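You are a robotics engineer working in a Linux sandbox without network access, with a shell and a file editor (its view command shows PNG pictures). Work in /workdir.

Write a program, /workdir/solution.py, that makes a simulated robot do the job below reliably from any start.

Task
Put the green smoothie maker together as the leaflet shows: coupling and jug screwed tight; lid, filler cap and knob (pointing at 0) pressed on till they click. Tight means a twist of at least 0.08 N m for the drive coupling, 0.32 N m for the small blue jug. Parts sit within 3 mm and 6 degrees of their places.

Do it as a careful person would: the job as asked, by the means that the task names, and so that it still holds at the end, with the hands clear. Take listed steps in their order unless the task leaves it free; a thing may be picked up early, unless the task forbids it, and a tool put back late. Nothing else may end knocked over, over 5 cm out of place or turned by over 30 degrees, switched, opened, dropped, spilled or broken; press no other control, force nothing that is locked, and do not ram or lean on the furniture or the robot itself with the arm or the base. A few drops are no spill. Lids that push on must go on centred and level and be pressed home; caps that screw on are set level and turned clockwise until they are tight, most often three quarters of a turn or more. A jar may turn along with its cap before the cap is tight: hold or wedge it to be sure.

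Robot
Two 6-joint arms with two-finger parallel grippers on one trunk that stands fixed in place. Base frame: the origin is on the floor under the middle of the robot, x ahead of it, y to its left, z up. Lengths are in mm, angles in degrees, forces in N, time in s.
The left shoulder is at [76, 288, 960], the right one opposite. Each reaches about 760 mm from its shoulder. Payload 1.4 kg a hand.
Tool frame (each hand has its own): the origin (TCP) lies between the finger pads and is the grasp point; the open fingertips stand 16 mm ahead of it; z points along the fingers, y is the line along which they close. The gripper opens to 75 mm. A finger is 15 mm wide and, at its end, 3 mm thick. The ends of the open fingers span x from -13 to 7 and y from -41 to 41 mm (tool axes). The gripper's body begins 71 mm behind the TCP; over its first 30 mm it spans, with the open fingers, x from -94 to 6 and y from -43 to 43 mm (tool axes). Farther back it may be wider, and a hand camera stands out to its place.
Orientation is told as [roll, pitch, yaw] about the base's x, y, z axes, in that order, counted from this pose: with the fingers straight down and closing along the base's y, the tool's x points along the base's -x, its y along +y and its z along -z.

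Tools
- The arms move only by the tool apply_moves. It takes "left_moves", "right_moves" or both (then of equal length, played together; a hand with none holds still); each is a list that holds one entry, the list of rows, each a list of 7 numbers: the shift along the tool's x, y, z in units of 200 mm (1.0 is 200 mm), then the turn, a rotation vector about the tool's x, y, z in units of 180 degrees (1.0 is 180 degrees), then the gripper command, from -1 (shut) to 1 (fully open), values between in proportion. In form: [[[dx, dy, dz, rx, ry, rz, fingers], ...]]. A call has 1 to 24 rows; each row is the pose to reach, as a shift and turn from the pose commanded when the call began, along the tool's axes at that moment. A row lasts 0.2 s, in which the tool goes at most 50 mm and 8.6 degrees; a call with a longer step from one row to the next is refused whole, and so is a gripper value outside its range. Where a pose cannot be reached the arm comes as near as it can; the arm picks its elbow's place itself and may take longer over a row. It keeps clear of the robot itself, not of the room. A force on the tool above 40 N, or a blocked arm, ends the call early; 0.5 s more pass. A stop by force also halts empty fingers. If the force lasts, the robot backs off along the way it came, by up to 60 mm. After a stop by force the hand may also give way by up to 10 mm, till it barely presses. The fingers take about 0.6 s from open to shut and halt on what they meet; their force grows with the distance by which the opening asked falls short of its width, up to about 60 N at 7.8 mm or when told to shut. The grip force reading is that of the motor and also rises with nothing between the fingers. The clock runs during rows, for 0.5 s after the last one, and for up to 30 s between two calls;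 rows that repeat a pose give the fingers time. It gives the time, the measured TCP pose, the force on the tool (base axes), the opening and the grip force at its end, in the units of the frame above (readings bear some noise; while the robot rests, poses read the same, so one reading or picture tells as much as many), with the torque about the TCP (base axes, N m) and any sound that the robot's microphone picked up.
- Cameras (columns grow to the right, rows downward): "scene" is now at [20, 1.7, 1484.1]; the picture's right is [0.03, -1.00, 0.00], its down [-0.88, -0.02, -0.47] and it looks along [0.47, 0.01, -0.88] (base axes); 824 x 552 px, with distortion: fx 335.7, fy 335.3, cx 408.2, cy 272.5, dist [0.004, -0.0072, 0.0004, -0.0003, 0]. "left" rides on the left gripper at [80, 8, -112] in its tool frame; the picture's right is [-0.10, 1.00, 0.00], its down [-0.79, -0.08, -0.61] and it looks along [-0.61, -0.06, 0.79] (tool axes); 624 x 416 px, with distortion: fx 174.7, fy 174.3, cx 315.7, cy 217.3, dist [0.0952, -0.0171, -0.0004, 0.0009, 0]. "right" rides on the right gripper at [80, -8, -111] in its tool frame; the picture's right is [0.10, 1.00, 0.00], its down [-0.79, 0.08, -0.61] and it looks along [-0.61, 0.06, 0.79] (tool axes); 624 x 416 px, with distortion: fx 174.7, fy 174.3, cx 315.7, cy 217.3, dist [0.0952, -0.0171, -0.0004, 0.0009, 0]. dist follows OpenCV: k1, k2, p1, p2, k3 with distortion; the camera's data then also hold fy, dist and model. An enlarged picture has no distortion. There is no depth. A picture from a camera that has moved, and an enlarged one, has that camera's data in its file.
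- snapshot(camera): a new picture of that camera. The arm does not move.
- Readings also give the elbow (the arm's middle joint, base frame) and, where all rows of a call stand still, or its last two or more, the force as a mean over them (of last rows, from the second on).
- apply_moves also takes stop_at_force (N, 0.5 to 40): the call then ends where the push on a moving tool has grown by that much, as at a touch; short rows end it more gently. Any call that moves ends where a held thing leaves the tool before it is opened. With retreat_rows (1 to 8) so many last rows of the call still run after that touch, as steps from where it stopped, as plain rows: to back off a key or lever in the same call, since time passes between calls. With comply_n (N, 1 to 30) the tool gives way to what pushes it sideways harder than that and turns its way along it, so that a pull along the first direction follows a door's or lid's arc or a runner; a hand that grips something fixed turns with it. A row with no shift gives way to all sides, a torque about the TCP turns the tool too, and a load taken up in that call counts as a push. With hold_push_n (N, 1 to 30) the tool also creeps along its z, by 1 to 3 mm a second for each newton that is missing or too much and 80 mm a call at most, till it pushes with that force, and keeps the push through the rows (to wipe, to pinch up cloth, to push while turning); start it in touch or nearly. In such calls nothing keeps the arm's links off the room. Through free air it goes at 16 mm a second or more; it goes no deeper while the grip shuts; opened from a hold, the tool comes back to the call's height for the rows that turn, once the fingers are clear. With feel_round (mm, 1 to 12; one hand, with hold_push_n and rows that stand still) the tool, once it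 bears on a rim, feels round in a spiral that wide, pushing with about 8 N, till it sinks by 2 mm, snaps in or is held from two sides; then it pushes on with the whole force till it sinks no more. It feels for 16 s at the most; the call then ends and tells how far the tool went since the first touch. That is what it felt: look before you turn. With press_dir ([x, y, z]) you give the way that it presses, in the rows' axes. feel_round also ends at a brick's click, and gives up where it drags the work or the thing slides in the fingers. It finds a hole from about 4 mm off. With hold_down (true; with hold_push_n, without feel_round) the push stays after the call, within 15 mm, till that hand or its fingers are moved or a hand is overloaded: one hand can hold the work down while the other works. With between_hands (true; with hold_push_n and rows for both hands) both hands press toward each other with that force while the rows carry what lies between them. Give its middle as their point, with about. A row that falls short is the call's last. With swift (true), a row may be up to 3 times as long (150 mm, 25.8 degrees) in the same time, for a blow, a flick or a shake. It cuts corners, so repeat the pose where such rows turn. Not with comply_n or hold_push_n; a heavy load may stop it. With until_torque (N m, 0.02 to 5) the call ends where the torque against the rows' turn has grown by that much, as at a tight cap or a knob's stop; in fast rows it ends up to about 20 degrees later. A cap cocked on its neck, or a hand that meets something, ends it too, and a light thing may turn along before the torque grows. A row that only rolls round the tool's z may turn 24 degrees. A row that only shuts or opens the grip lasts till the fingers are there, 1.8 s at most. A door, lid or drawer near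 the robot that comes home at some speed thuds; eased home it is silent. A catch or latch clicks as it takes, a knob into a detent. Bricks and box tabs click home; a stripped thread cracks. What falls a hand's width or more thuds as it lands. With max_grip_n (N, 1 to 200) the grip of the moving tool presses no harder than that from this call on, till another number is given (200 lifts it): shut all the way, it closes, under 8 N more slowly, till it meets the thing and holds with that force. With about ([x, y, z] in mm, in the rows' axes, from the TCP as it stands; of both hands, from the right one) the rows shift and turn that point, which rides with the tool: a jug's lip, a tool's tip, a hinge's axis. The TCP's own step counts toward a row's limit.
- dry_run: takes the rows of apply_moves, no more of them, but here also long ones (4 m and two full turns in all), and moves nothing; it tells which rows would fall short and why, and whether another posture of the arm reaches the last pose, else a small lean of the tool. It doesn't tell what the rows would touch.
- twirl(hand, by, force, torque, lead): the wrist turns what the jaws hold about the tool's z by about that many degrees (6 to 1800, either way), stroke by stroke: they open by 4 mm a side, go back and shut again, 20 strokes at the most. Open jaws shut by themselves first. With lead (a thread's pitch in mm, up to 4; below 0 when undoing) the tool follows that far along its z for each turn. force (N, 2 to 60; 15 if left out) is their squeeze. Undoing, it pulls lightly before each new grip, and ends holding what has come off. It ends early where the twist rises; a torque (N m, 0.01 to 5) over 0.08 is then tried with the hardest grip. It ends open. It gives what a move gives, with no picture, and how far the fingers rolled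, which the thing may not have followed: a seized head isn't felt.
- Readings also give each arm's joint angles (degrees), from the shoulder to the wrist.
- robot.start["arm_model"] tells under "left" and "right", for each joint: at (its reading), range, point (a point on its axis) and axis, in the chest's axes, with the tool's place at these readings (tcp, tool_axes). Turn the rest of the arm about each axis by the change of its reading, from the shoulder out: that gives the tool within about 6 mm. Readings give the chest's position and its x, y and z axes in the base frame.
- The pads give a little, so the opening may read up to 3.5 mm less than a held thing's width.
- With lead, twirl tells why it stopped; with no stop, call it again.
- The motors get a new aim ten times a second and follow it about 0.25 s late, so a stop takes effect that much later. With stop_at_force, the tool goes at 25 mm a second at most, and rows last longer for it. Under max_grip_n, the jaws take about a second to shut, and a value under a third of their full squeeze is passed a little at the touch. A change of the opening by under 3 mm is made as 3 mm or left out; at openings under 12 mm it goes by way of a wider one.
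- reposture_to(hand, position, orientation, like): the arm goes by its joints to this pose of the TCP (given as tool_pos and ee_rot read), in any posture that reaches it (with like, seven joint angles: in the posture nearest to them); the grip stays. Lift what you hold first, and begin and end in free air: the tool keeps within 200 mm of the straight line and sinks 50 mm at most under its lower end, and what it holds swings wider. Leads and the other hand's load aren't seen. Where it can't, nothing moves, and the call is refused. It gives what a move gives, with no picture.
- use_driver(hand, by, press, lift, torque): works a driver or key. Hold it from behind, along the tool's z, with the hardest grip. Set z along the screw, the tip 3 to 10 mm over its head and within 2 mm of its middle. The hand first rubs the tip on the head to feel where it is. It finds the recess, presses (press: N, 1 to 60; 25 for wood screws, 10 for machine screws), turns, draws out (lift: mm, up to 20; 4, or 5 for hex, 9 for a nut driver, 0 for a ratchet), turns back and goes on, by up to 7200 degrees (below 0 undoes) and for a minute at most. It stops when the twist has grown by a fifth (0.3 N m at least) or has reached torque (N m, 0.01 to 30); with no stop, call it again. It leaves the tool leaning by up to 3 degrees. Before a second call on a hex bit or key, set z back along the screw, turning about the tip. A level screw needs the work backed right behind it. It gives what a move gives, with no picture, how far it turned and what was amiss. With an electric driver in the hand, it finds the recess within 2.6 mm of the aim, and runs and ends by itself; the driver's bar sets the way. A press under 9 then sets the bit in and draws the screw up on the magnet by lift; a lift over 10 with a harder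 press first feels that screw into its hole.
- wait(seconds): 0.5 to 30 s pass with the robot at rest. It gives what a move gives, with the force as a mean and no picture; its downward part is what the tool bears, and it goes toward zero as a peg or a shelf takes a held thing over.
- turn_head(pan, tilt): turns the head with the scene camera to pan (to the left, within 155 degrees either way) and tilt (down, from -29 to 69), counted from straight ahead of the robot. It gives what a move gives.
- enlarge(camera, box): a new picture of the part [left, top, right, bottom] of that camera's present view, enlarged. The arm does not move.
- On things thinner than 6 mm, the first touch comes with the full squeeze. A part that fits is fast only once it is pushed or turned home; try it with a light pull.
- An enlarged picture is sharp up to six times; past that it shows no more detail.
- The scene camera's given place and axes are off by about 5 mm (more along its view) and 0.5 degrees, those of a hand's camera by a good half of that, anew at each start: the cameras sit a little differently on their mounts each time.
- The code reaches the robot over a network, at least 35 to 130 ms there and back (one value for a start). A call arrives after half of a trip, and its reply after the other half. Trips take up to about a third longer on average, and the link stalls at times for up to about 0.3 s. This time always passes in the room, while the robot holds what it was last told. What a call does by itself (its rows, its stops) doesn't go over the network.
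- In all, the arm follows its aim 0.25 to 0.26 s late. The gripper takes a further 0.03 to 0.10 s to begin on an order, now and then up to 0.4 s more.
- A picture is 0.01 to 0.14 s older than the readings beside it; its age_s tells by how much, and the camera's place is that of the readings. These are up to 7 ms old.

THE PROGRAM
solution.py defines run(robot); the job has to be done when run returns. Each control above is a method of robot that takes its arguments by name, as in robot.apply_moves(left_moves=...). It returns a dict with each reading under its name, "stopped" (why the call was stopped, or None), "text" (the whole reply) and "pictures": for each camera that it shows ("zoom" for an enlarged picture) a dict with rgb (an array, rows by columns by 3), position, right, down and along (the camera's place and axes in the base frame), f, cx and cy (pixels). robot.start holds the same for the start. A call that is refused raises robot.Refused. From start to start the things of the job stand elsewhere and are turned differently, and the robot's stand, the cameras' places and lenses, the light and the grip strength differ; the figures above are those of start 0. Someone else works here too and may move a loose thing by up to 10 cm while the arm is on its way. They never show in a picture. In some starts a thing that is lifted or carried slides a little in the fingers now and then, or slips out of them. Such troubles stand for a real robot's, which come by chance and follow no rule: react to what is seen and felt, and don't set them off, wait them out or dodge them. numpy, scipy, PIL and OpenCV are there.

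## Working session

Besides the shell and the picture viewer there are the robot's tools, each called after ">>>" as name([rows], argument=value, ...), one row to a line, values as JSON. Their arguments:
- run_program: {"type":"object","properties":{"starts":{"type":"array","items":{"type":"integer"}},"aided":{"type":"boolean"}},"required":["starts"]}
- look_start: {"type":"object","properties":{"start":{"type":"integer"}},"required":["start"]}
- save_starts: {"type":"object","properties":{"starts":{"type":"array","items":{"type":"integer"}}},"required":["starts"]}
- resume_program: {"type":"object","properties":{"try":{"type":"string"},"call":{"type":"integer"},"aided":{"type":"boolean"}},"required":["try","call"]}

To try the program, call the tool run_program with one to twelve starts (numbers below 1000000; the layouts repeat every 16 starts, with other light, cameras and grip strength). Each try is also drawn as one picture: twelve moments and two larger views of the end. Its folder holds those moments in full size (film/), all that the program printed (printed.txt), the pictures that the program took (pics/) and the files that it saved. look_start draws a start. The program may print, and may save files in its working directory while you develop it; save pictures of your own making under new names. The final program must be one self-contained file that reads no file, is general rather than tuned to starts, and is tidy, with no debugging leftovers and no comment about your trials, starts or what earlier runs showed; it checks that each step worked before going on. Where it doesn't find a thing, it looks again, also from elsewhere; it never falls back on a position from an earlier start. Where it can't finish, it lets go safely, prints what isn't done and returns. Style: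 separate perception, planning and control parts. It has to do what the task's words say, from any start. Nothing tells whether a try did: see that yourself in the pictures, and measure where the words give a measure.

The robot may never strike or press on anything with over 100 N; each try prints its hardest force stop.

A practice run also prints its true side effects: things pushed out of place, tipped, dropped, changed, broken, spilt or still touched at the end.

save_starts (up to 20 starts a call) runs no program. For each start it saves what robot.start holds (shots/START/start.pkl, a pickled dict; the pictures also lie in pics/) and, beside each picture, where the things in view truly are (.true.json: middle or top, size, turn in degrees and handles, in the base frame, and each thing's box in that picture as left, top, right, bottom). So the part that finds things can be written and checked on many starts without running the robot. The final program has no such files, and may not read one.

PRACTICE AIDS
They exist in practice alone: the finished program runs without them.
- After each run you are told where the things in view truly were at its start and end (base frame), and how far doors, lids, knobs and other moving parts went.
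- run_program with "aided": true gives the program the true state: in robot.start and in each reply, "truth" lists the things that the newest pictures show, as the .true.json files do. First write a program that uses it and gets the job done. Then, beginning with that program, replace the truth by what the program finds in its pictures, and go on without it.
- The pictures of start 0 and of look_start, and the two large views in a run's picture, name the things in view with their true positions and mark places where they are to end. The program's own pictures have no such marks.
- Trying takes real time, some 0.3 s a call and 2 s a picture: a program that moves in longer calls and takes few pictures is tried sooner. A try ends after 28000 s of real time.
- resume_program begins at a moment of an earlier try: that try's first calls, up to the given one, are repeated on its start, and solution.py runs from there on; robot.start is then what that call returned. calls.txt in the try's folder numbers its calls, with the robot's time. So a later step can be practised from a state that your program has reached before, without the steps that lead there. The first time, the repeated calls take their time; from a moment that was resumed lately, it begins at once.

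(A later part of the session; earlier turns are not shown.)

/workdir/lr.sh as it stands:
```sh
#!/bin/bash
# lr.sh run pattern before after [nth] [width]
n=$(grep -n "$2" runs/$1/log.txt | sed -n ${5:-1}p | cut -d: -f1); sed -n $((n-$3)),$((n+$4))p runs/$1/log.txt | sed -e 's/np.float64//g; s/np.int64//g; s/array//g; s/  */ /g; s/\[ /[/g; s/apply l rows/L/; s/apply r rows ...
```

>>> run_program(starts=[288,287,270,280,290,291,292,293,294,295,297,298], aided=true)

```text
start 288: the program ran to its end; ended at 872 s after 784 calls; force stops 0; side effects: none; picture: runs/060_start288/film.png
truly, at the start (base frame, mm): green motor base middle [425.0, -21.0, 792.0], turned -56.0 degrees; jug foot middle [306.0, 281.0, 760.0], turned 83.0 degrees; sealing ring middle [352.0, 182.0, 754.0], turned -45.0 degrees; speed knob middle [183.0, 162.0, 753.0], turned -115.0 degrees; drive coupling middle [285.0, 115.0, 750.0], turned -45.0 degrees; small blue jug middle [731.0, -208.0, 819.0], turned 144.0 degrees; small black lid middle [569.0, -201.0, 759.0], turned -36.0 degrees; yellow filler cap middle [685.0, -318.0, 758.0], turned -36.0 degrees; baking tray middle [281.0, 197.0, 746.0], turned -45.0 degrees; leaflet middle [632.0, 346.0, 873.0], turned -34.0 degrees
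truly, at the end (base frame, mm): green motor base middle [425.0, -21.0, 792.0], turned -56.0 degrees; jug foot middle [454.0, -1.0, 848.0], turned 123.0 degrees; sealing ring middle [455.0, 0.0, 854.0], turned -114.0 degrees; speed knob middle [376.0, -53.0, 783.0], turned -57.0 degrees; drive coupling middle [454.0, -1.0, 838.0], turned -50.0 degrees; small blue jug middle [442.0, 17.0, 931.0], turned -56.0 degrees; small black lid middle [454.0, -1.0, 1011.0], turned -11.0 degrees; yellow filler cap middle [454.0, -1.0, 1032.0], turned 4.0 degrees; baking tray middle [281.0, 197.0, 746.0], turned -45.0 degrees; leaflet middle [632.0, 346.0, 873.0], turned -34.0 degrees
knob: stopped in row 9 (left hand): the arm was blocked
The smoothie maker is put together.

start 287: the program ran to its end; ended at 851 s after 743 calls; force stops 0; side effects: none; picture: runs/060_start287/film.png
truly, at the start (base frame, mm): green motor base middle [418.0, -31.0, 792.0], turned -59.0 degrees; jug foot middle [290.0, 300.0, 760.0], turned 148.0 degrees; sealing ring middle [352.0, 182.0, 754.0], turned -45.0 degrees; speed knob middle [231.0, 175.0, 753.0], turned -96.0 degrees; drive coupling middle [285.0, 115.0, 750.0], turned -45.0 degrees; small blue jug middle [765.0, -201.0, 819.0], turned 116.0 degrees; small black lid middle [625.0, -121.0, 759.0], turned -64.0 degrees; yellow filler cap middle [675.0, -278.0, 758.0], turned -64.0 degrees; baking tray middle [281.0, 197.0, 746.0], turned -45.0 degrees; leaflet middle [525.0, 404.0, 873.0], turned -45.0 degrees
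truly, at the end (base frame, mm): green motor base middle [416.0, -30.0, 792.0], turned -60.0 degrees; jug foot middle [448.0, -12.0, 848.0], turned 120.0 degrees; sealing ring middle [448.0, -12.0, 854.0], turned -115.0 degrees; speed knob middle [366.0, -59.0, 783.0], turned -60.0 degrees; drive coupling middle [447.0, -12.0, 838.0], turned -41.0 degrees; small blue jug middle [437.0, 7.0, 931.0], turned -60.0 degrees; small black lid middle [448.0, -12.0, 1011.0], turned -43.0 degrees; yellow filler cap middle [448.0, -12.0, 1032.0], turned -33.0 degrees; leaflet middle [525.0, 404.0, 873.0], turned -45.0 degrees; baking tray middle [282.0, 197.0, 746.0], turned -45.0 degrees
The smoothie maker is put together.

start 270: the program ran to its end; ended at 806 s after 691 calls; force stops 0; side effects: none; picture: runs/060_start270/film.png
truly, at the start (base frame, mm): green motor base middle [514.0, 22.0, 792.0], turned -86.0 degrees; jug foot middle [422.0, 321.0, 760.0], turned 85.0 degrees; sealing ring middle [513.0, 228.0, 754.0], turned -86.0 degrees; speed knob middle [637.0, 252.0, 749.0], turned 167.0 degrees; drive coupling middle [418.0, 222.0, 750.0], turned -86.0 degrees; small blue jug middle [553.0, -298.0, 819.0], turned 105.0 degrees; small black lid middle [431.0, -191.0, 759.0], turned -75.0 degrees; yellow filler cap middle [449.0, -355.0, 758.0], turned -75.0 degrees; baking tray middle [469.0, 286.0, 746.0], turned -86.0 degrees; baking tray middle [495.0, -255.0, 746.0], turned -75.0 degrees
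truly, at the end (base frame, mm): green motor base middle [418.0, -2.0, 792.0], turned -87.0 degrees; jug foot middle [453.0, -2.0, 848.0], turned 93.0 degrees; sealing ring middle [453.0, -1.0, 854.0], turned -114.0 degrees; speed knob middle [359.0, -5.0, 783.0], turned -87.0 degrees; small blue jug middle [452.0, 20.0, 931.0], turned -87.0 degrees; small black lid middle [453.0, -2.0, 1011.0], turned -50.0 degrees; yellow filler cap middle [453.0, -2.0, 1032.0], turned -30.0 degrees; baking tray middle [469.0, 285.0, 746.0], turned -86.0 degrees; baking tray middle [495.0, -255.0, 746.0], turned -75.0 degrees
The smoothie maker is put together.

start 280: the program ran to its end; ended at 810 s after 726 calls; force stops 0; side effects: none; picture: runs/060_start280/film.png
truly, at the start (base frame, mm): green motor base middle [542.0, 43.0, 792.0], turned -83.0 degrees; jug foot middle [578.0, 350.0, 760.0], turned -70.0 degrees; sealing ring middle [578.0, 230.0, 754.0], turned -90.0 degrees; speed knob middle [489.0, 318.0, 753.0], turned 73.0 degrees; drive coupling middle [483.0, 230.0, 750.0], turned -90.0 degrees; small blue jug middle [612.0, -314.0, 819.0], turned 82.0 degrees; small black lid middle [542.0, -168.0, 759.0], turned -98.0 degrees; yellow filler cap middle [494.0, -326.0, 758.0], turned -98.0 degrees; baking tray middle [575.0, -252.0, 746.0], turned -98.0 degrees; baking tray middle [538.0, 290.0, 746.0], turned -90.0 degrees
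truly, at the end (base frame, mm): green motor base middle [460.0, 56.0, 792.0], turned -85.0 degrees; jug foot middle [496.0, 58.0, 848.0], turned -85.0 degrees; sealing ring middle [496.0, 58.0, 854.0], turned -114.0 degrees; speed knob middle [402.0, 51.0, 783.0], turned -84.0 degrees; small blue jug middle [493.0, 80.0, 931.0], turned -82.0 degrees; small black lid middle [496.0, 58.0, 1011.0], turned -73.0 degrees; yellow filler cap middle [496.0, 58.0, 1033.0], turned -53.0 degrees; baking tray middle [538.0, 290.0, 746.0], turned -90.0 degrees
knob: the base is not where it was
The smoothie maker is put together.

start 290: the program ran to its end; ended at 823 s after 721 calls; force stops 0; side effects: none; picture: runs/060_start290/film.png
truly, at the start (base frame, mm): green motor base middle [458.0, 6.0, 792.0], turned 139.0 degrees; jug foot middle [295.0, 265.0, 760.0], turned 131.0 degrees; sealing ring middle [351.0, 162.0, 754.0], turned -42.0 degrees; speed knob middle [210.0, 117.0, 753.0], turned -124.0 degrees; drive coupling middle [287.0, 92.0, 750.0], turned -42.0 degrees; small blue jug middle [703.0, -198.0, 819.0], turned 136.0 degrees; small black lid middle [544.0, -168.0, 759.0], turned -44.0 degrees; yellow filler cap middle [643.0, -300.0, 758.0], turned -44.0 degrees; baking tray middle [280.0, 173.0, 746.0], turned -42.0 degrees; leaflet middle [554.0, 344.0, 873.0], turned -60.0 degrees
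truly, at the end (base frame, mm): green motor base middle [458.0, 6.0, 792.0], turned 139.0 degrees; jug foot middle [434.0, -19.0, 848.0], turned 138.0 degrees; sealing ring middle [434.0, -18.0, 854.0], turned -116.0 degrees; speed knob middle [496.0, 50.0, 783.0], turned 140.0 degrees; drive coupling middle [435.0, -20.0, 838.0], turned -27.0 degrees; small blue jug middle [451.0, -33.0, 931.0], turned 140.0 degrees; small black lid middle [434.0, -19.0, 1011.0], turned -21.0 degrees; yellow filler cap middle [434.0, -19.0, 1033.0], turned -10.0 degrees; baking tray middle [280.0, 173.0, 746.0], turned -42.0 degrees; leaflet middle [554.0, 344.0, 873.0], turned -60.0 degrees
lid: the lid is not where it was
The smoothie maker is put together.

start 291: the program ran to its end; ended at 824 s after 735 calls; force stops 0; side effects: none; picture: runs/060_start291/film.png
truly, at the start (base frame, mm): green motor base middle [411.0, -28.0, 792.0], turned 132.0 degrees; jug foot middle [279.0, 299.0, 760.0], turned 128.0 degrees; sealing ring middle [355.0, 177.0, 754.0], turned -43.0 degrees; speed knob middle [220.0, 129.0, 753.0], turned -93.0 degrees; drive coupling middle [290.0, 108.0, 750.0], turned -43.0 degrees; small blue jug middle [730.0, -171.0, 819.0], turned 140.0 degrees; small black lid middle [569.0, -155.0, 759.0], turned -40.0 degrees; yellow filler cap middle [679.0, -278.0, 758.0], turned -40.0 degrees; baking tray middle [284.0, 190.0, 746.0], turned -43.0 degrees; leaflet middle [562.0, 325.0, 873.0], turned -47.0 degrees
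truly, at the end (base frame, mm): green motor base middle [411.0, -28.0, 792.0], turned 132.0 degrees; jug foot middle [384.0, -50.0, 848.0], turned 131.0 degrees; sealing ring middle [383.0, -49.0, 854.0], turned -124.0 degrees; speed knob middle [455.0, 11.0, 783.0], turned 132.0 degrees; drive coupling middle [384.0, -51.0, 838.0], turned -38.0 degrees; small blue jug middle [398.0, -66.0, 931.0], turned 131.0 degrees; small black lid middle [384.0, -50.0, 1011.0], turned -19.0 degrees; yellow filler cap middle [384.0, -50.0, 1032.0], turned -5.0 degrees; baking tray middle [284.0, 190.0, 746.0], turned -43.0 degrees; leaflet middle [562.0, 325.0, 873.0], turned -47.0 degrees
The smoothie maker is put together.

start 292: the program ran to its end; ended at 1399 s after 1394 calls; force stops 0; side effects: none; picture: runs/060_start292/film.png
truly, at the start (base frame, mm): green motor base middle [499.0, -116.0, 792.0], turned -96.0 degrees; jug foot middle [518.0, 157.0, 760.0], turned 171.0 degrees; sealing ring middle [546.0, 71.0, 754.0], turned -88.0 degrees; speed knob middle [444.0, 247.0, 753.0], turned -107.0 degrees; drive coupling middle [451.0, 67.0, 750.0], turned -88.0 degrees; small blue jug middle [601.0, -466.0, 819.0], turned 95.0 degrees; small black lid middle [499.0, -340.0, 759.0], turned -85.0 degrees; yellow filler cap middle [489.0, -505.0, 758.0], turned -85.0 degrees; baking tray middle [551.0, -414.0, 746.0], turned -85.0 degrees; baking tray middle [504.0, 129.0, 746.0], turned -88.0 degrees
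truly, at the end (base frame, mm): green motor base middle [481.0, -85.0, 792.0], turned -96.0 degrees; jug foot middle [516.0, -90.0, 848.0], turned 84.0 degrees; sealing ring middle [515.0, -89.0, 854.0], turned -160.0 degrees; speed knob middle [423.0, -79.0, 783.0], turned -95.0 degrees; small blue jug middle [518.0, -68.0, 931.0], turned -96.0 degrees; small black lid middle [516.0, -90.0, 1011.0], turned -54.0 degrees; yellow filler cap middle [516.0, -90.0, 1032.0], turned -36.0 degrees; baking tray middle [551.0, -414.0, 746.0], turned -85.0 degrees
knob: the knob does not go in
knob: the knob does not go in
ring: stopped in row 6 (left hand): the held thing left the tool
ring: the fingers do not get down to the ring
ring: the fingers do not get down to the ring
ring: the fingers do not get down to the ring
The smoothie maker is put together.

start 293: the program ran to its end; ended at 1041 s after 953 calls; force stops 0; side effects: none; picture: runs/060_start293/film.png
truly, at the start (base frame, mm): green motor base middle [481.0, -99.0, 792.0], turned -88.0 degrees; jug foot middle [617.0, 226.0, 760.0], turned 60.0 degrees; sealing ring middle [578.0, 80.0, 754.0], turned -90.0 degrees; speed knob middle [512.0, 155.0, 753.0], turned 109.0 degrees; drive coupling middle [483.0, 80.0, 750.0], turned -90.0 degrees; small blue jug middle [564.0, -461.0, 819.0], turned 92.0 degrees; small black lid middle [470.0, -330.0, 759.0], turned -88.0 degrees; yellow filler cap middle [450.0, -494.0, 758.0], turned -88.0 degrees; baking tray middle [517.0, -406.0, 746.0], turned -88.0 degrees
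truly, at the end (base frame, mm): green motor base middle [482.0, -95.0, 792.0], turned -91.0 degrees; jug foot middle [518.0, -97.0, 848.0], turned 88.0 degrees; sealing ring middle [517.0, -97.0, 854.0], turned -122.0 degrees; speed knob middle [423.0, -94.0, 783.0], turned -91.0 degrees; drive coupling middle [517.0, -96.0, 838.0], turned -120.0 degrees; small blue jug middle [518.0, -75.0, 931.0], turned -90.0 degrees; small black lid middle [518.0, -97.0, 1011.0], turned -58.0 degrees; yellow filler cap middle [518.0, -97.0, 1033.0], turned -38.0 degrees; baking tray middle [517.0, -406.0, 746.0], turned -88.0 degrees
coupling: the coupling is not where it was
ring: stopped in row 17 (left hand): the arm was blocked
The smoothie maker is put together.

start 294: the program ran to its end; ended at 832 s after 670 calls; force stops 0; side effects: none; picture: runs/060_start294/film.png
truly, at the start (base frame, mm): green motor base middle [512.0, -16.0, 792.0], turned -74.0 degrees; jug foot middle [569.0, 348.0, 760.0], turned 132.0 degrees; sealing ring middle [528.0, 180.0, 754.0], turned -90.0 degrees; speed knob middle [423.0, 336.0, 753.0], turned 1.0 degrees; drive coupling middle [433.0, 180.0, 750.0], turned -90.0 degrees; small blue jug middle [498.0, -355.0, 819.0], turned 90.0 degrees; small black lid middle [408.0, -221.0, 759.0], turned -90.0 degrees; yellow filler cap middle [383.0, -384.0, 758.0], turned -90.0 degrees; baking tray middle [488.0, 240.0, 746.0], turned -90.0 degrees; baking tray middle [453.0, -299.0, 746.0], turned -90.0 degrees
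truly, at the end (base frame, mm): green motor base middle [436.0, -6.0, 792.0], turned -78.0 degrees; jug foot middle [471.0, 1.0, 848.0], turned 101.0 degrees; sealing ring middle [472.0, 1.0, 854.0], turned -111.0 degrees; speed knob middle [379.0, -18.0, 783.0], turned -77.0 degrees; small blue jug middle [467.0, 22.0, 931.0], turned -79.0 degrees; small black lid middle [471.0, 1.0, 1011.0], turned -70.0 degrees; yellow filler cap middle [471.0, 1.0, 1032.0], turned -40.0 degrees; baking tray middle [453.0, -299.0, 746.0], turned -90.0 degrees; baking tray middle [488.0, 240.0, 746.0], turned -90.0 degrees
The smoothie maker is put together.

start 295: the program ran to its end; ended at 864 s after 756 calls; force stops 0; side effects: none; picture: runs/060_start295/film.png
truly, at the start (base frame, mm): green motor base middle [528.0, -18.0, 792.0], turned -97.0 degrees; jug foot middle [542.0, 311.0, 760.0], turned 28.0 degrees; sealing ring middle [574.0, 174.0, 754.0], turned -88.0 degrees; speed knob middle [438.0, 225.0, 753.0], turned 137.0 degrees; drive coupling middle [479.0, 171.0, 750.0], turned -88.0 degrees; small blue jug middle [570.0, -326.0, 819.0], turned 91.0 degrees; small black lid middle [477.0, -194.0, 759.0], turned -89.0 degrees; yellow filler cap middle [455.0, -357.0, 758.0], turned -89.0 degrees; baking tray middle [524.0, -271.0, 746.0], turned -89.0 degrees; baking tray middle [533.0, 232.0, 746.0], turned -88.0 degrees
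truly, at the end (base frame, mm): green motor base middle [475.0, 6.0, 792.0], turned -101.0 degrees; jug foot middle [510.0, -1.0, 848.0], turned 78.0 degrees; sealing ring middle [510.0, 0.0, 854.0], turned -110.0 degrees; speed knob middle [417.0, 17.0, 783.0], turned -98.0 degrees; drive coupling middle [510.0, 0.0, 838.0], turned -108.0 degrees; small blue jug middle [514.0, 20.0, 931.0], turned -102.0 degrees; small black lid middle [510.0, -1.0, 1011.0], turned -69.0 degrees; yellow filler cap middle [510.0, -1.0, 1032.0], turned -45.0 degrees; baking tray middle [524.0, -271.0, 746.0], turned -89.0 degrees; baking tray middle [533.0, 232.0, 746.0], turned -88.0 degrees
The smoothie maker is put together.

start 297: the program ran to its end; ended at 799 s after 684 calls; force stops 0; side effects: none; picture: runs/060_start297/film.png
truly, at the start (base frame, mm): green motor base middle [582.0, -69.0, 792.0], turned 95.0 degrees; jug foot middle [598.0, 254.0, 760.0], turned -40.0 degrees; sealing ring middle [552.0, 120.0, 754.0], turned -96.0 degrees; speed knob middle [455.0, 320.0, 753.0], turned -125.0 degrees; drive coupling middle [457.0, 130.0, 750.0], turned -96.0 degrees; small blue jug middle [617.0, -389.0, 819.0], turned 104.0 degrees; small black lid middle [497.0, -280.0, 759.0], turned -76.0 degrees; yellow filler cap middle [512.0, -444.0, 758.0], turned -76.0 degrees; baking tray middle [559.0, -345.0, 746.0], turned -76.0 degrees; baking tray middle [518.0, 184.0, 746.0], turned -96.0 degrees
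truly, at the end (base frame, mm): green motor base middle [462.0, -72.0, 792.0], turned 121.0 degrees; jug foot middle [432.0, -89.0, 848.0], turned -59.0 degrees; sealing ring middle [431.0, -90.0, 854.0], turned -134.0 degrees; speed knob middle [512.0, -42.0, 783.0], turned 121.0 degrees; drive coupling middle [431.0, -91.0, 838.0], turned -111.0 degrees; small blue jug middle [442.0, -108.0, 931.0], turned 120.0 degrees; small black lid middle [432.0, -89.0, 1011.0], turned -49.0 degrees; yellow filler cap middle [432.0, -89.0, 1032.0], turned -31.0 degrees; baking tray middle [559.0, -345.0, 746.0], turned -76.0 degrees
The smoothie maker is put together.

start 298: the program ran to its end; ended at 815 s after 672 calls; force stops 0; side effects: none; picture: runs/060_start298/film.png
truly, at the start (base frame, mm): green motor base middle [505.0, -4.0, 792.0], turned -85.0 degrees; jug foot middle [559.0, 310.0, 760.0], turned -172.0 degrees; sealing ring middle [528.0, 180.0, 754.0], turned -90.0 degrees; speed knob middle [421.0, 314.0, 753.0], turned -131.0 degrees; drive coupling middle [433.0, 180.0, 750.0], turned -90.0 degrees; small blue jug middle [568.0, -336.0, 819.0], turned 93.0 degrees; small black lid middle [472.0, -205.0, 759.0], turned -87.0 degrees; yellow filler cap middle [454.0, -369.0, 758.0], turned -87.0 degrees; baking tray middle [520.0, -281.0, 746.0], turned -87.0 degrees; baking tray middle [488.0, 240.0, 746.0], turned -90.0 degrees
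truly, at the end (base frame, mm): green motor base middle [432.0, -4.0, 792.0], turned -88.0 degrees; jug foot middle [468.0, -2.0, 848.0], turned 91.0 degrees; sealing ring middle [467.0, -2.0, 854.0], turned -112.0 degrees; speed knob middle [373.0, -5.0, 783.0], turned -87.0 degrees; drive coupling middle [467.0, -3.0, 838.0], turned -99.0 degrees; small blue jug middle [467.0, 20.0, 931.0], turned -89.0 degrees; small black lid middle [468.0, -2.0, 1011.0], turned -68.0 degrees; yellow filler cap middle [468.0, -2.0, 1032.0], turned -43.0 degrees; baking tray middle [488.0, 240.0, 746.0], turned -90.0 degrees; baking tray middle [520.0, -281.0, 746.0], turned -87.0 degrees
The smoothie maker is put together.
```

```bash
cd /workdir; diff <(cat src/*.py | wc -l) /dev/null | head -3; grep -l "heard:.*pop" runs/060*/log.txt; sed -i "s#glob.glob('runs/05\*_start\*')+glob.glob('runs/044_start\*')+glob.glob('runs/03\[156\]_start\*')#glob.glob('runs/06*_start*')#" t95.py; python3 t95.py; awk '/DONE knob/{exit} {print}' runs/060_start292/log.txt | grep "^gauge knob\|^plan\|TROUBLE" | cut -c1-170
```

```text
1d0
< 2404
060_start297  base     32 lean  40 tries  1 in [-0.21 -0.34  1.1 ] bias [ 0.62 -1.09  0.6 ]
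060_start291  base     41 lean  25 tries  1 in [0.17 0.65 2.5 ] bias [-0.54 -0.46  0.9 ]
060_start290  base     50 lean  25 tries  1 in [-0.3   0.66  0.6 ] bias [-1.5  -1.02 -0.1 ]
060_start295  base    171 lean  25 tries  1 in [-0.1  -0.02  4.2 ] bias [-1.73  0.63  0.1 ]
060_start292  base    177 lean  25 tries 38 in [0.27 0.51 5.7 ] bias [-0.92  0.52  0.09]
060_start293  base   -179 lean  30 tries  1 in [0.2 0.2 2.7] bias [-0.9  -0.08 -0.1 ]
060_start298  base   -178 lean  20 tries  2 in [ 0.6  -0.02  1.6 ] bias [-0.9   0.13 -0.1 ]
060_start270  base   -177 lean  35 tries  1 in [-0.43 -0.68  3.6 ] bias [-0.56 -1.18 -0.5 ]
060_start280  base   -174 lean  40 tries  2 in [0.04 0.4  4.6 ] bias [-1.53 -0.25  0.2 ]
060_start294  base   -167 lean  25 tries  1 in [0.  0.  1.8] bias [-1.09 -0.26 -0.5 ]
060_start287  base   -149 lean  25 tries  1 in [0.1  0.17 3.2 ] bias [-1.09 -1.21 -0.9 ]
060_start288  base   -146 lean  25 tries  1 in [-0.19  0.25  3.8 ] bias [-1.05  0.23  0.1 ]
[0.01 0.15 2.95] [0.27 0.38 1.46] [-0.93 -0.34 -0.02] [0.58 0.63 0.46]
plan knob 0.6848696168793297 (np.int64(-70), np.int64(35), 0) 1.9093802542561775
gauge knob est [-1.   1.4 15.7] yaw 0.1 tilt 0.4 | true [-2.4  2.7 15.5] .] yaw 88.0 tilt 2
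gauge knob est [1.9 0.7 8.2] yaw 0.6 tilt 0.2 | true [0.6 1.7 8.5] .] yaw 89.0 tilt 1
gauge knob est [-1.   0.8  8.5] yaw 1.0 tilt 0.6 | true [-1.4  1.7  8.5] .] yaw 89.0 tilt 2
gauge knob est [0.7 0.1 8.2] yaw -0.2 tilt 0.2 | true [-0.4  0.7  8.5] .] yaw 88.0 tilt 1
gauge knob est [-0.   0.1  8.2] yaw -0.4 tilt 0.1 | true [-0.4  0.7  8.5] .] yaw 88.0 tilt 1
gauge knob est [ 0.2 -0.6  7.8] yaw 1.1 tilt 0.5 | true [-0.4  0.7  7.5] .] yaw 89.0 tilt 1
gauge knob est [ 1.4 -0.2  8.3] yaw -0.9 tilt 0.8 | true [0.6 0.7 8.5] .] yaw 87.0 tilt 1
gauge knob est [-0.4 -0.2  8.3] yaw -1.4 tilt 0.3 | true [-1.4  0.7  8.5] .] yaw 87.0 tilt 1
gauge knob est [ 0.9 -0.   8.2] yaw 1.1 tilt 0.5 | true [-0.4  0.7  8.5] .] yaw 89.0 tilt 1
gauge knob est [-1.   1.3  8.3] yaw -0.2 tilt 0.1 | true [-1.4  1.7  8.5] .] yaw 88.0 tilt 1
gauge knob est [ 0.8 -1.   8. ] yaw -0.8 tilt 0.9 | true [-0.4 -0.3  7.5] .] yaw 87.0 tilt 1
gauge knob est [-0.2  1.9  8.3] yaw 0.7 tilt 0.2 | true [-1.4  2.7  8.5] .] yaw 89.0 tilt 1
gauge knob est [-0.2 -0.8  7.4] yaw 0.4 tilt 0.6 | true [-1.4 -0.3  7.5] .] yaw 88.0 tilt 1
gauge knob est [ 1.1 -0.7  8.2] yaw -1.0 tilt 1.1 | true [ 0.6 -0.3  8.5] .] yaw 87.0 tilt 1
TROUBLE knob the knob does not go in
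plan knob 0.4123256254632689 (np.int64(-75), np.int64(40), 0) 1.7133594411918693
plan knob 0.4084503517832374 (np.int64(-75), np.int64(40), 0) 1.4737310594338737
gauge knob est [-2.9  3.  14.7] yaw -0.2 tilt 0.5 | true [-3.4  4.7 14.5] .] yaw 90.0 tilt 3
gauge knob est [2.9 0.8 8.2] yaw 1.7 tilt 0.5 | true [1.6 1.7 8.5] .] yaw 90.0 tilt 2
gauge knob est [ 0.1 -0.2  8.2] yaw 1.7 tilt 0.5 | true [-0.4  0.7  7.5] .] yaw 90.0 tilt 2
gauge knob est [-0.2 -1.1  7.4] yaw 0.1 tilt 0.8 | true [-1.4 -0.3  7.5] .] yaw 87.0 tilt 2
gauge knob est [-0.4  0.6  9. ] yaw -0.1 tilt 1.3 | true [-1.4  0.7  8.5] .] yaw 87.0 tilt 2
gauge knob est [ 0.1 -1.   7.5] yaw 0.9 tilt 0.8 | true [-0.4 -0.3  7.5] .] yaw 88.0 tilt 2
gauge knob est [-0.5  0.9  8.6] yaw -0.5 tilt 1.7 | true [-1.4  0.7  7.5] .] yaw 86.0 tilt 3
gauge knob est [-0.3 -0.3  8. ] yaw -0.4 tilt 1.5 | true [-0.4 -0.3  7.5] .] yaw 86.0 tilt 2
gauge knob est [ 1.4 -1.2  8.4] yaw -1.1 tilt 0.4 | true [ 0.6 -0.3  7.5] .] yaw 87.0 tilt 2
gauge knob est [-0.8  1.1  8.4] yaw -0.3 tilt 1.0 | true [-1.4  1.7  7.5] .] yaw 88.0 tilt 2
gauge knob est [ 0.4 -0.8  8.4] yaw -1.2 tilt 0.4 | true [-0.4  0.7  7.5] .] yaw 88.0 tilt 2
gauge knob est [1.2 0.7 8.2] yaw 0.7 tilt 0.4 | true [0.6 1.7 8.5] .] yaw 90.0 tilt 2
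gauge knob est [-0.5  0.4  8.2] yaw 0.1 tilt 0.5 | true [-1.4  1.7  7.5] .] yaw 89.0 tilt 2
gauge knob est [ 1.5 -1.2  8.5] yaw -0.8 tilt 0.4 | true [0.6 0.7 8.5] .] yaw 88.0 tilt 2
TROUBLE knob the knob does not go in
plan knob 1.5940809722107805 (np.int64(-30), np.int64(25), 0) 2.3394131573416814
gauge knob est [-1.4  0.1 15. ] yaw -0.0 tilt 0.6 | true [-2.4 -0.3 15.5] .] yaw 88.0 tilt 1
gauge knob est [-0.9  0.9  8.1] yaw -0.0 tilt 0.8 | true [-2.4  0.7  8.5] .] yaw 88.0 tilt 1
gauge knob est [ 0.  -0.   7.1] yaw 0.7 tilt 0.4 | true [-1.4 -0.3  7.5] .] yaw 89.0 tilt 1
gauge knob est [0.3 0.3 7.5] yaw -0.7 tilt 0.7 | true [-0.4 -0.3  7.5] .] yaw 88.0 tilt 1
gauge knob est [-0.8 -0.1  7.8] yaw -0.9 tilt 0.7 | true [-1.4 -0.3  7.5] .] yaw 87.0 tilt 1
gauge knob est [ 0.7 -0.1  7.2] yaw 1.3 tilt 0.4 | true [-0.4 -0.3  7.5] .] yaw 89.0 tilt 1
gauge knob est [-1.2  0.3  8.1] yaw -0.6 tilt 0.8 | true [-2.4 -0.3  7.5] .] yaw 88.0 tilt 1
gauge knob est [-0.3 -0.5  5.7] yaw -0.7 tilt 0.6 | true [-1.4 -0.3  5.5] .] yaw 88.0 tilt 1
gauge knob est [0.7 0.4 7.6] yaw 1.0 tilt 0.6 | true [-0.4  0.7  7.5] .] yaw 89.0 tilt 1
gauge knob est [-1.4  0.7  8.1] yaw -0.1 tilt 0.9 | true [-2.4  0.7  8.5] .] yaw 88.0 tilt 2
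gauge knob est [-0.3 -0.1  1.1] yaw -0.6 tilt 0.8 | true [-1.4 -0.3  0.5] .] yaw 87.0 tilt 1
gauge knob est [ 0.3 -0.7  0.8] yaw -0.5 tilt 0.6 | true [-0.4 -1.3  0.5] .] yaw 87.0 tilt 1
```

```bash
cd /workdir && ./lr.sh 060_start288 "TROUBLE knob" 14 6 1 210; echo; ./lr.sh 060_start293 "TROUBLE ring" 10 6 1 210
```

```text
look knob [178. 159.9 749.3] yaw 63.7 tilt 0.1 q 0.93 moved [-3. -1. 5.3] true knob [183. 162. 744.] yaw 65.0 tilt 0
 #73 t84.0 L 1 p[177.9 154.2 782.3] F[0.4 0.3 -0.2] w43.9/0 
look knob [177.2 159.3 748. ] yaw 64.2 tilt 0.2 q 0.84 moved [-0.8 -0.6 -1.4] true knob [183. 162. 744.] yaw 65.0 tilt 0
 #75 t85.4 L 3 p[176.4 156.1 764.3] F[-0.9 -0.8 -0.1] w43.9/0 
 #76 t86.2 L 1 p[177.7 155.1 761.8] F[-0.5 1. 0.6] w43.9/0 
 #77 t86.9 L 1 p[180.5 154.7 760.3] F[-0.7 0.7 0.5] w43.9/0 
 #78 t87.7 L 1 p[181.3 154.3 760.3] F[-0.2 0.6 0.3] w43.9/0 
reach knob [1.7 -0.6 -0. ]
 #79 t88.7 apply {'max_grip_n': 200} l rows 1 p[181.5 154.7 760.3] F[0.1 0.6 0.2] w30.4/60 
look knob [177.7 158.8 748.8] yaw 65.0 tilt 0.2 q 0.87 moved [0.4 -0.5 0.9] true knob [183. 161. 744.] yaw 66.0 tilt 0
 #81 t89.9 L 3 p[180.9 155.7 785.1] F[2.1 -0.5 -1.4] w30.4/60 
held knob [177.5 159.8 772.4] yaw 66.0 tilt 0.3 q 0.93 moved [-0. -0.2 -0.7] true knob [182. 161. 768.] yaw 66.0 tilt 0
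 #83 t92.3 L 9 p[241.1 131.2 776.5] F[0.8 0. 0.3] w30.4/60 the left forearm leant on something, up to 19 N | stopped in row 9 (left hand): the arm was blocked; the commanded pose is now the measured one
 #84 t93.1 repos {'hand': 'left', 'position': [241.1, 131.2, 776.5], 'orientation': [-2.6, 30.4, -34.2], 'like': [38.9, 49.1, 0.0, 97.4, 63.6, 85.0, 4.1]} l rows 0 p[241.2 131.6 776.7] F[0. 0. 0.2] w30.4/60 
TROUBLE knob stopped in row 9 (left hand): the arm was blocked
 #85 t94.5 L 4 p[241. 132. 790.9] F[0.7 -0.3 -0.7] w30.4/60 
 #86 t96.7 L 8 p[180.7 157.4 781.8] F[0.5 -1.2 -0.6] w30.4/60 
 #87 t97.8 L 3 p[179.5 156.2 763.3] F[0.2 0. -0.2] w30.4/60 
 #88 t99.0 L 3 p[173.1 159.2 759.8] F[0.4 0.3 3. ] w30.4/60 
 #89 t99.8 L 1 p[173.9 159.9 760.4] F[0.8 -0.5 0.6] w30.4/59 
 #90 t100.6 L 1 p[173.9 159.9 760.4] F[0.7 0. 0.4] w44.4/0 

 #651 t677.1 L 1 p[574.6 58.3 755.4] F[0.5 -0.1 -0.1] w16.2/0 
 #652 t677.9 L 1 p[574.7 59.3 755.6] F[1.7 -0.3 -1.3] w16.2/0 
 #653 t678.7 L 1 p[574.3 58.2 755.1] F[-1.3 1.3 0.5] w16.2/0 
reach ring [1.7 -0.7 -0.5]
 #654 t680.1 apply {'max_grip_n': 15} l rows 1 p[574.9 58.9 755.6] F[0.2 1. 0.3] w6.3/11 
look ring [578.8 76.5 751.4] yaw -0.0 tilt 5.3 q 0.82 moved [3. -1.6 1.6] true ring [582. 79. 751.] yaw -94.0 tilt 5
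 #656 t681.9 L 3 p[575.1 59.2 778.7] F[-0.7 0.6 -0.8] w6.3/10 
held ring [578.8 76.1 774.2] yaw -0.1 tilt 5.4 q 0.78 moved [-0.1 -0. -0.1] true ring [581. 79. 773.] yaw -94.0 tilt 5
 #658 t686.7 L 17 p[500.1 -99.9 865.4] F[1.3 -0.8 -0.2] w6.3/10 stopped in row 17 (left hand): the arm was blocked; the commanded pose is now the measured one
 #659 t687.5 repos {'hand': 'left', 'position': [500.1, -99.9, 865.4], 'orientation': [-12.3, -26.8, -27.3], 'like': [39.6, 73.1, 0.0, 17.3, 61.0, 83.4, 11.0]} l rows 0 p[502.3 -101.7 875.4] F[1.6 0. -0.8] w6.3
TROUBLE ring stopped in row 17 (left hand): the arm was blocked
 #660 t688.9 L 4 p[497.6 -97.6 900.9] F[-3.3 2.4 -0.8] w6.3/10 
 #661 t692.6 L 15 p[567.1 66.5 771.4] F[-2.9 1.5 -0.3] w5.5/18 
 #662 t693.8 L 3 p[575.5 58.6 759.6] F[-1.7 0.6 -0.3] w5.5/18 
 #663 t695.0 L 3 p[574.7 60.5 757.2] F[0.5 0.3 0.7] w5.5/18 
 #664 t695.8 L 1 p[574.9 60.8 756.9] F[-1.9 0.9 2. ] w5.5/18 
 #665 t696.6 L 1 p[574.8 60.9 756.8] F[-1.9 0.5 1.9] w5.5/18 
```

```bash
cd /workdir && cp -r src src_v13 && ls && wc -l src/*.py && cat build.sh && cat strip.py
```

```text
__pycache__
base1.pkl
baseviews.pkl
build.sh
bundle.py
cal12.pkl
cal12b.pkl
dev.py
dev_run.py
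devvis.py
dv.py
e1.py
e2.py
e3.py
e4.py
e5.py
e6.py
e7.py
e8.py
ed.py
exp1.py
exp10.py
exp11.py
exp12.py
exp2.py
exp3.py
exp4.py
exp5.py
exp6.py
exp7.py
exp8.py
exp9.py
exp_from.py
exp_knob.py
exp_left.py
exp_pull.py
fails.py
final_v10.py
glyphs.pkl
harness.py
ik.py
ims_base.pkl
ims_foot.pkl
ims_knob.pkl
kin.py
lg.sh
lr.sh
lv.sh
mont.py
pics
res1.pkl
runs
shapes0.py
shapes1.py
shots
solution.py
src
src_v1
src_v10
src_v11
src_v12
src_v13
src_v2
src_v3
src_v4
src_v5
src_v6
src_v7
src_v8
src_v9
start0
strip.py
t1.py
t10.py
t11.py
t12.py
t13.py
t14.py
t15.py
t16.py
t17.py
t18.py
t19.py
t2.py
t20.py
t21.py
t22.py
t23.py
t24.py
t25.py
t26.py
t27.py
t28.py
t29.py
t3.py
t30.py
t31.py
t32.py
t33.py
t34.py
t35.py
t36.py
t37.py
t38.py
t39.py
t4.py
t40.py
t41.py
t42.py
t43.py
t44.py
t45.py
t46.py
t47.py
t48.py
t49.py
t5.py
t50.py
t51.py
t52.py
t53.py
t54.py
t55.py
t56.py
t57.py
t58.py
t59.py
t6.py
t60.py
t61.py
t62.py
t63.py
t64.py
t65.py
t66.py
t67.py
t68.py
t69.py
t7.py
t70.py
t71.py
t72.py
t73.py
t74.py
t75.py
t76.py
t77.py
t78.py
t79.py
t8.py
t80.py
t81.py
t82.py
t83.py
t84.py
t85.py
t86.py
t87.py
t88.py
t89.py
t9.py
t90.py
t91.py
t92.py
t93.py
t94.py
t95.py
t96.py
t97.py
vis0.py
which.py
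   120 src/a_head.py
   148 src/b_models.py
    86 src/b_parts.py
   226 src/c_fit.py
   263 src/d_calib.py
   174 src/e_survey.py
    70 src/f_kin.py
   423 src/g_plan.py
   247 src/h_control.py
   428 src/i_hand.py
   219 src/j_job.py
  2404 total
#!/bin/bash
# build.sh [extra dev files...] -> solution.py
cd /workdir
cat $(for f in a_head f_kin b_models b_parts c_fit d_calib e_survey g_plan h_control i_hand j_job; do [ -f src/$f.py ] && echo src/$f.py; done) "$@" > solution.py
python3 -c "import solution" && echo built $(wc -l < solution.py)
"""Builds the final solution.py from src/, without the development lines."""
import ast, re, sys
ORDER = 'a_head f_kin b_models b_parts c_fit d_calib e_survey g_plan h_control i_hand j_job'.split()
text = ''.join(open('/workdir/src/%s.py' % f).read() for f in ORDER)
text = ''.join(l for l in text.splitlines(True) if not l.rstrip().endswith('# dev'))
tree = ast.parse(text)
# unused locals / names
defined = set()
for node in ast.walk(tree):
    if isinstance(node, ast.FunctionDef):
        stores = {n.id for n in ast.walk(node) if isinstance(n, ast.Name) and isinstance(n.ctx, ast.Store)}
        args = {a.arg for a in node.args.args + node.args.kwonlyargs} - {'self'}
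        loads = {n.id for n in ast.walk(node) if isinstance(n, ast.Name) and isinstance(n.ctx, ast.Load)}
        for name in (stores | args) - loads - {'_'}: print('unused in', node.name, name)
words = re.findall(r'\w+', text)
for node in ast.walk(tree):
    names = []
    if isinstance(node, (ast.FunctionDef, ast.ClassDef)): names = [node.name]
    if isinstance(node, (ast.Import, ast.ImportFrom)): names = [(a.asname or a.name) for a in node.names]
    for n in names:
        if words.count(n) < 2 and not n.startswith('__'): print('never used', n)
attrs = {n.attr for n in ast.walk(tree) if isinstance(n, ast.Attribute) and isinstance(n.ctx, ast.Store)}
read = {n.attr for n in ast.walk(tree) if isinstance(n, ast.Attribute) and isinstance(n.ctx, ast.Load)}
print('attributes never read', attrs - read)
tops = {t.id for n in tree.body if isinstance(n, ast.Assign) for x in n.targets for t in ast.walk(x) if isinstance(t, ast.Name)}
print('constants never used', [n for n in tops if words.count(n) < 2])
for w in ('log', 'show', 'report', 'fp', 'tinfo', 'truth', 'dev'):
    if re.search(r'(?<![.\w])%s\(' % w, text) or w in ('truth', 'tinfo', 'dev') and w in words: print('LEFTOVER', w)
open('/workdir/solution.py', 'w').write(text)
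print('lines', text.count('\n'), 'longest', max(map(len, text.splitlines())))
```

```bash
cd /workdir && python3 strip.py && cp solution.py final_v13.py && python3 -c "import solution"
```

```text
attributes never read set()
constants never used []
lines 2381 longest 148
```

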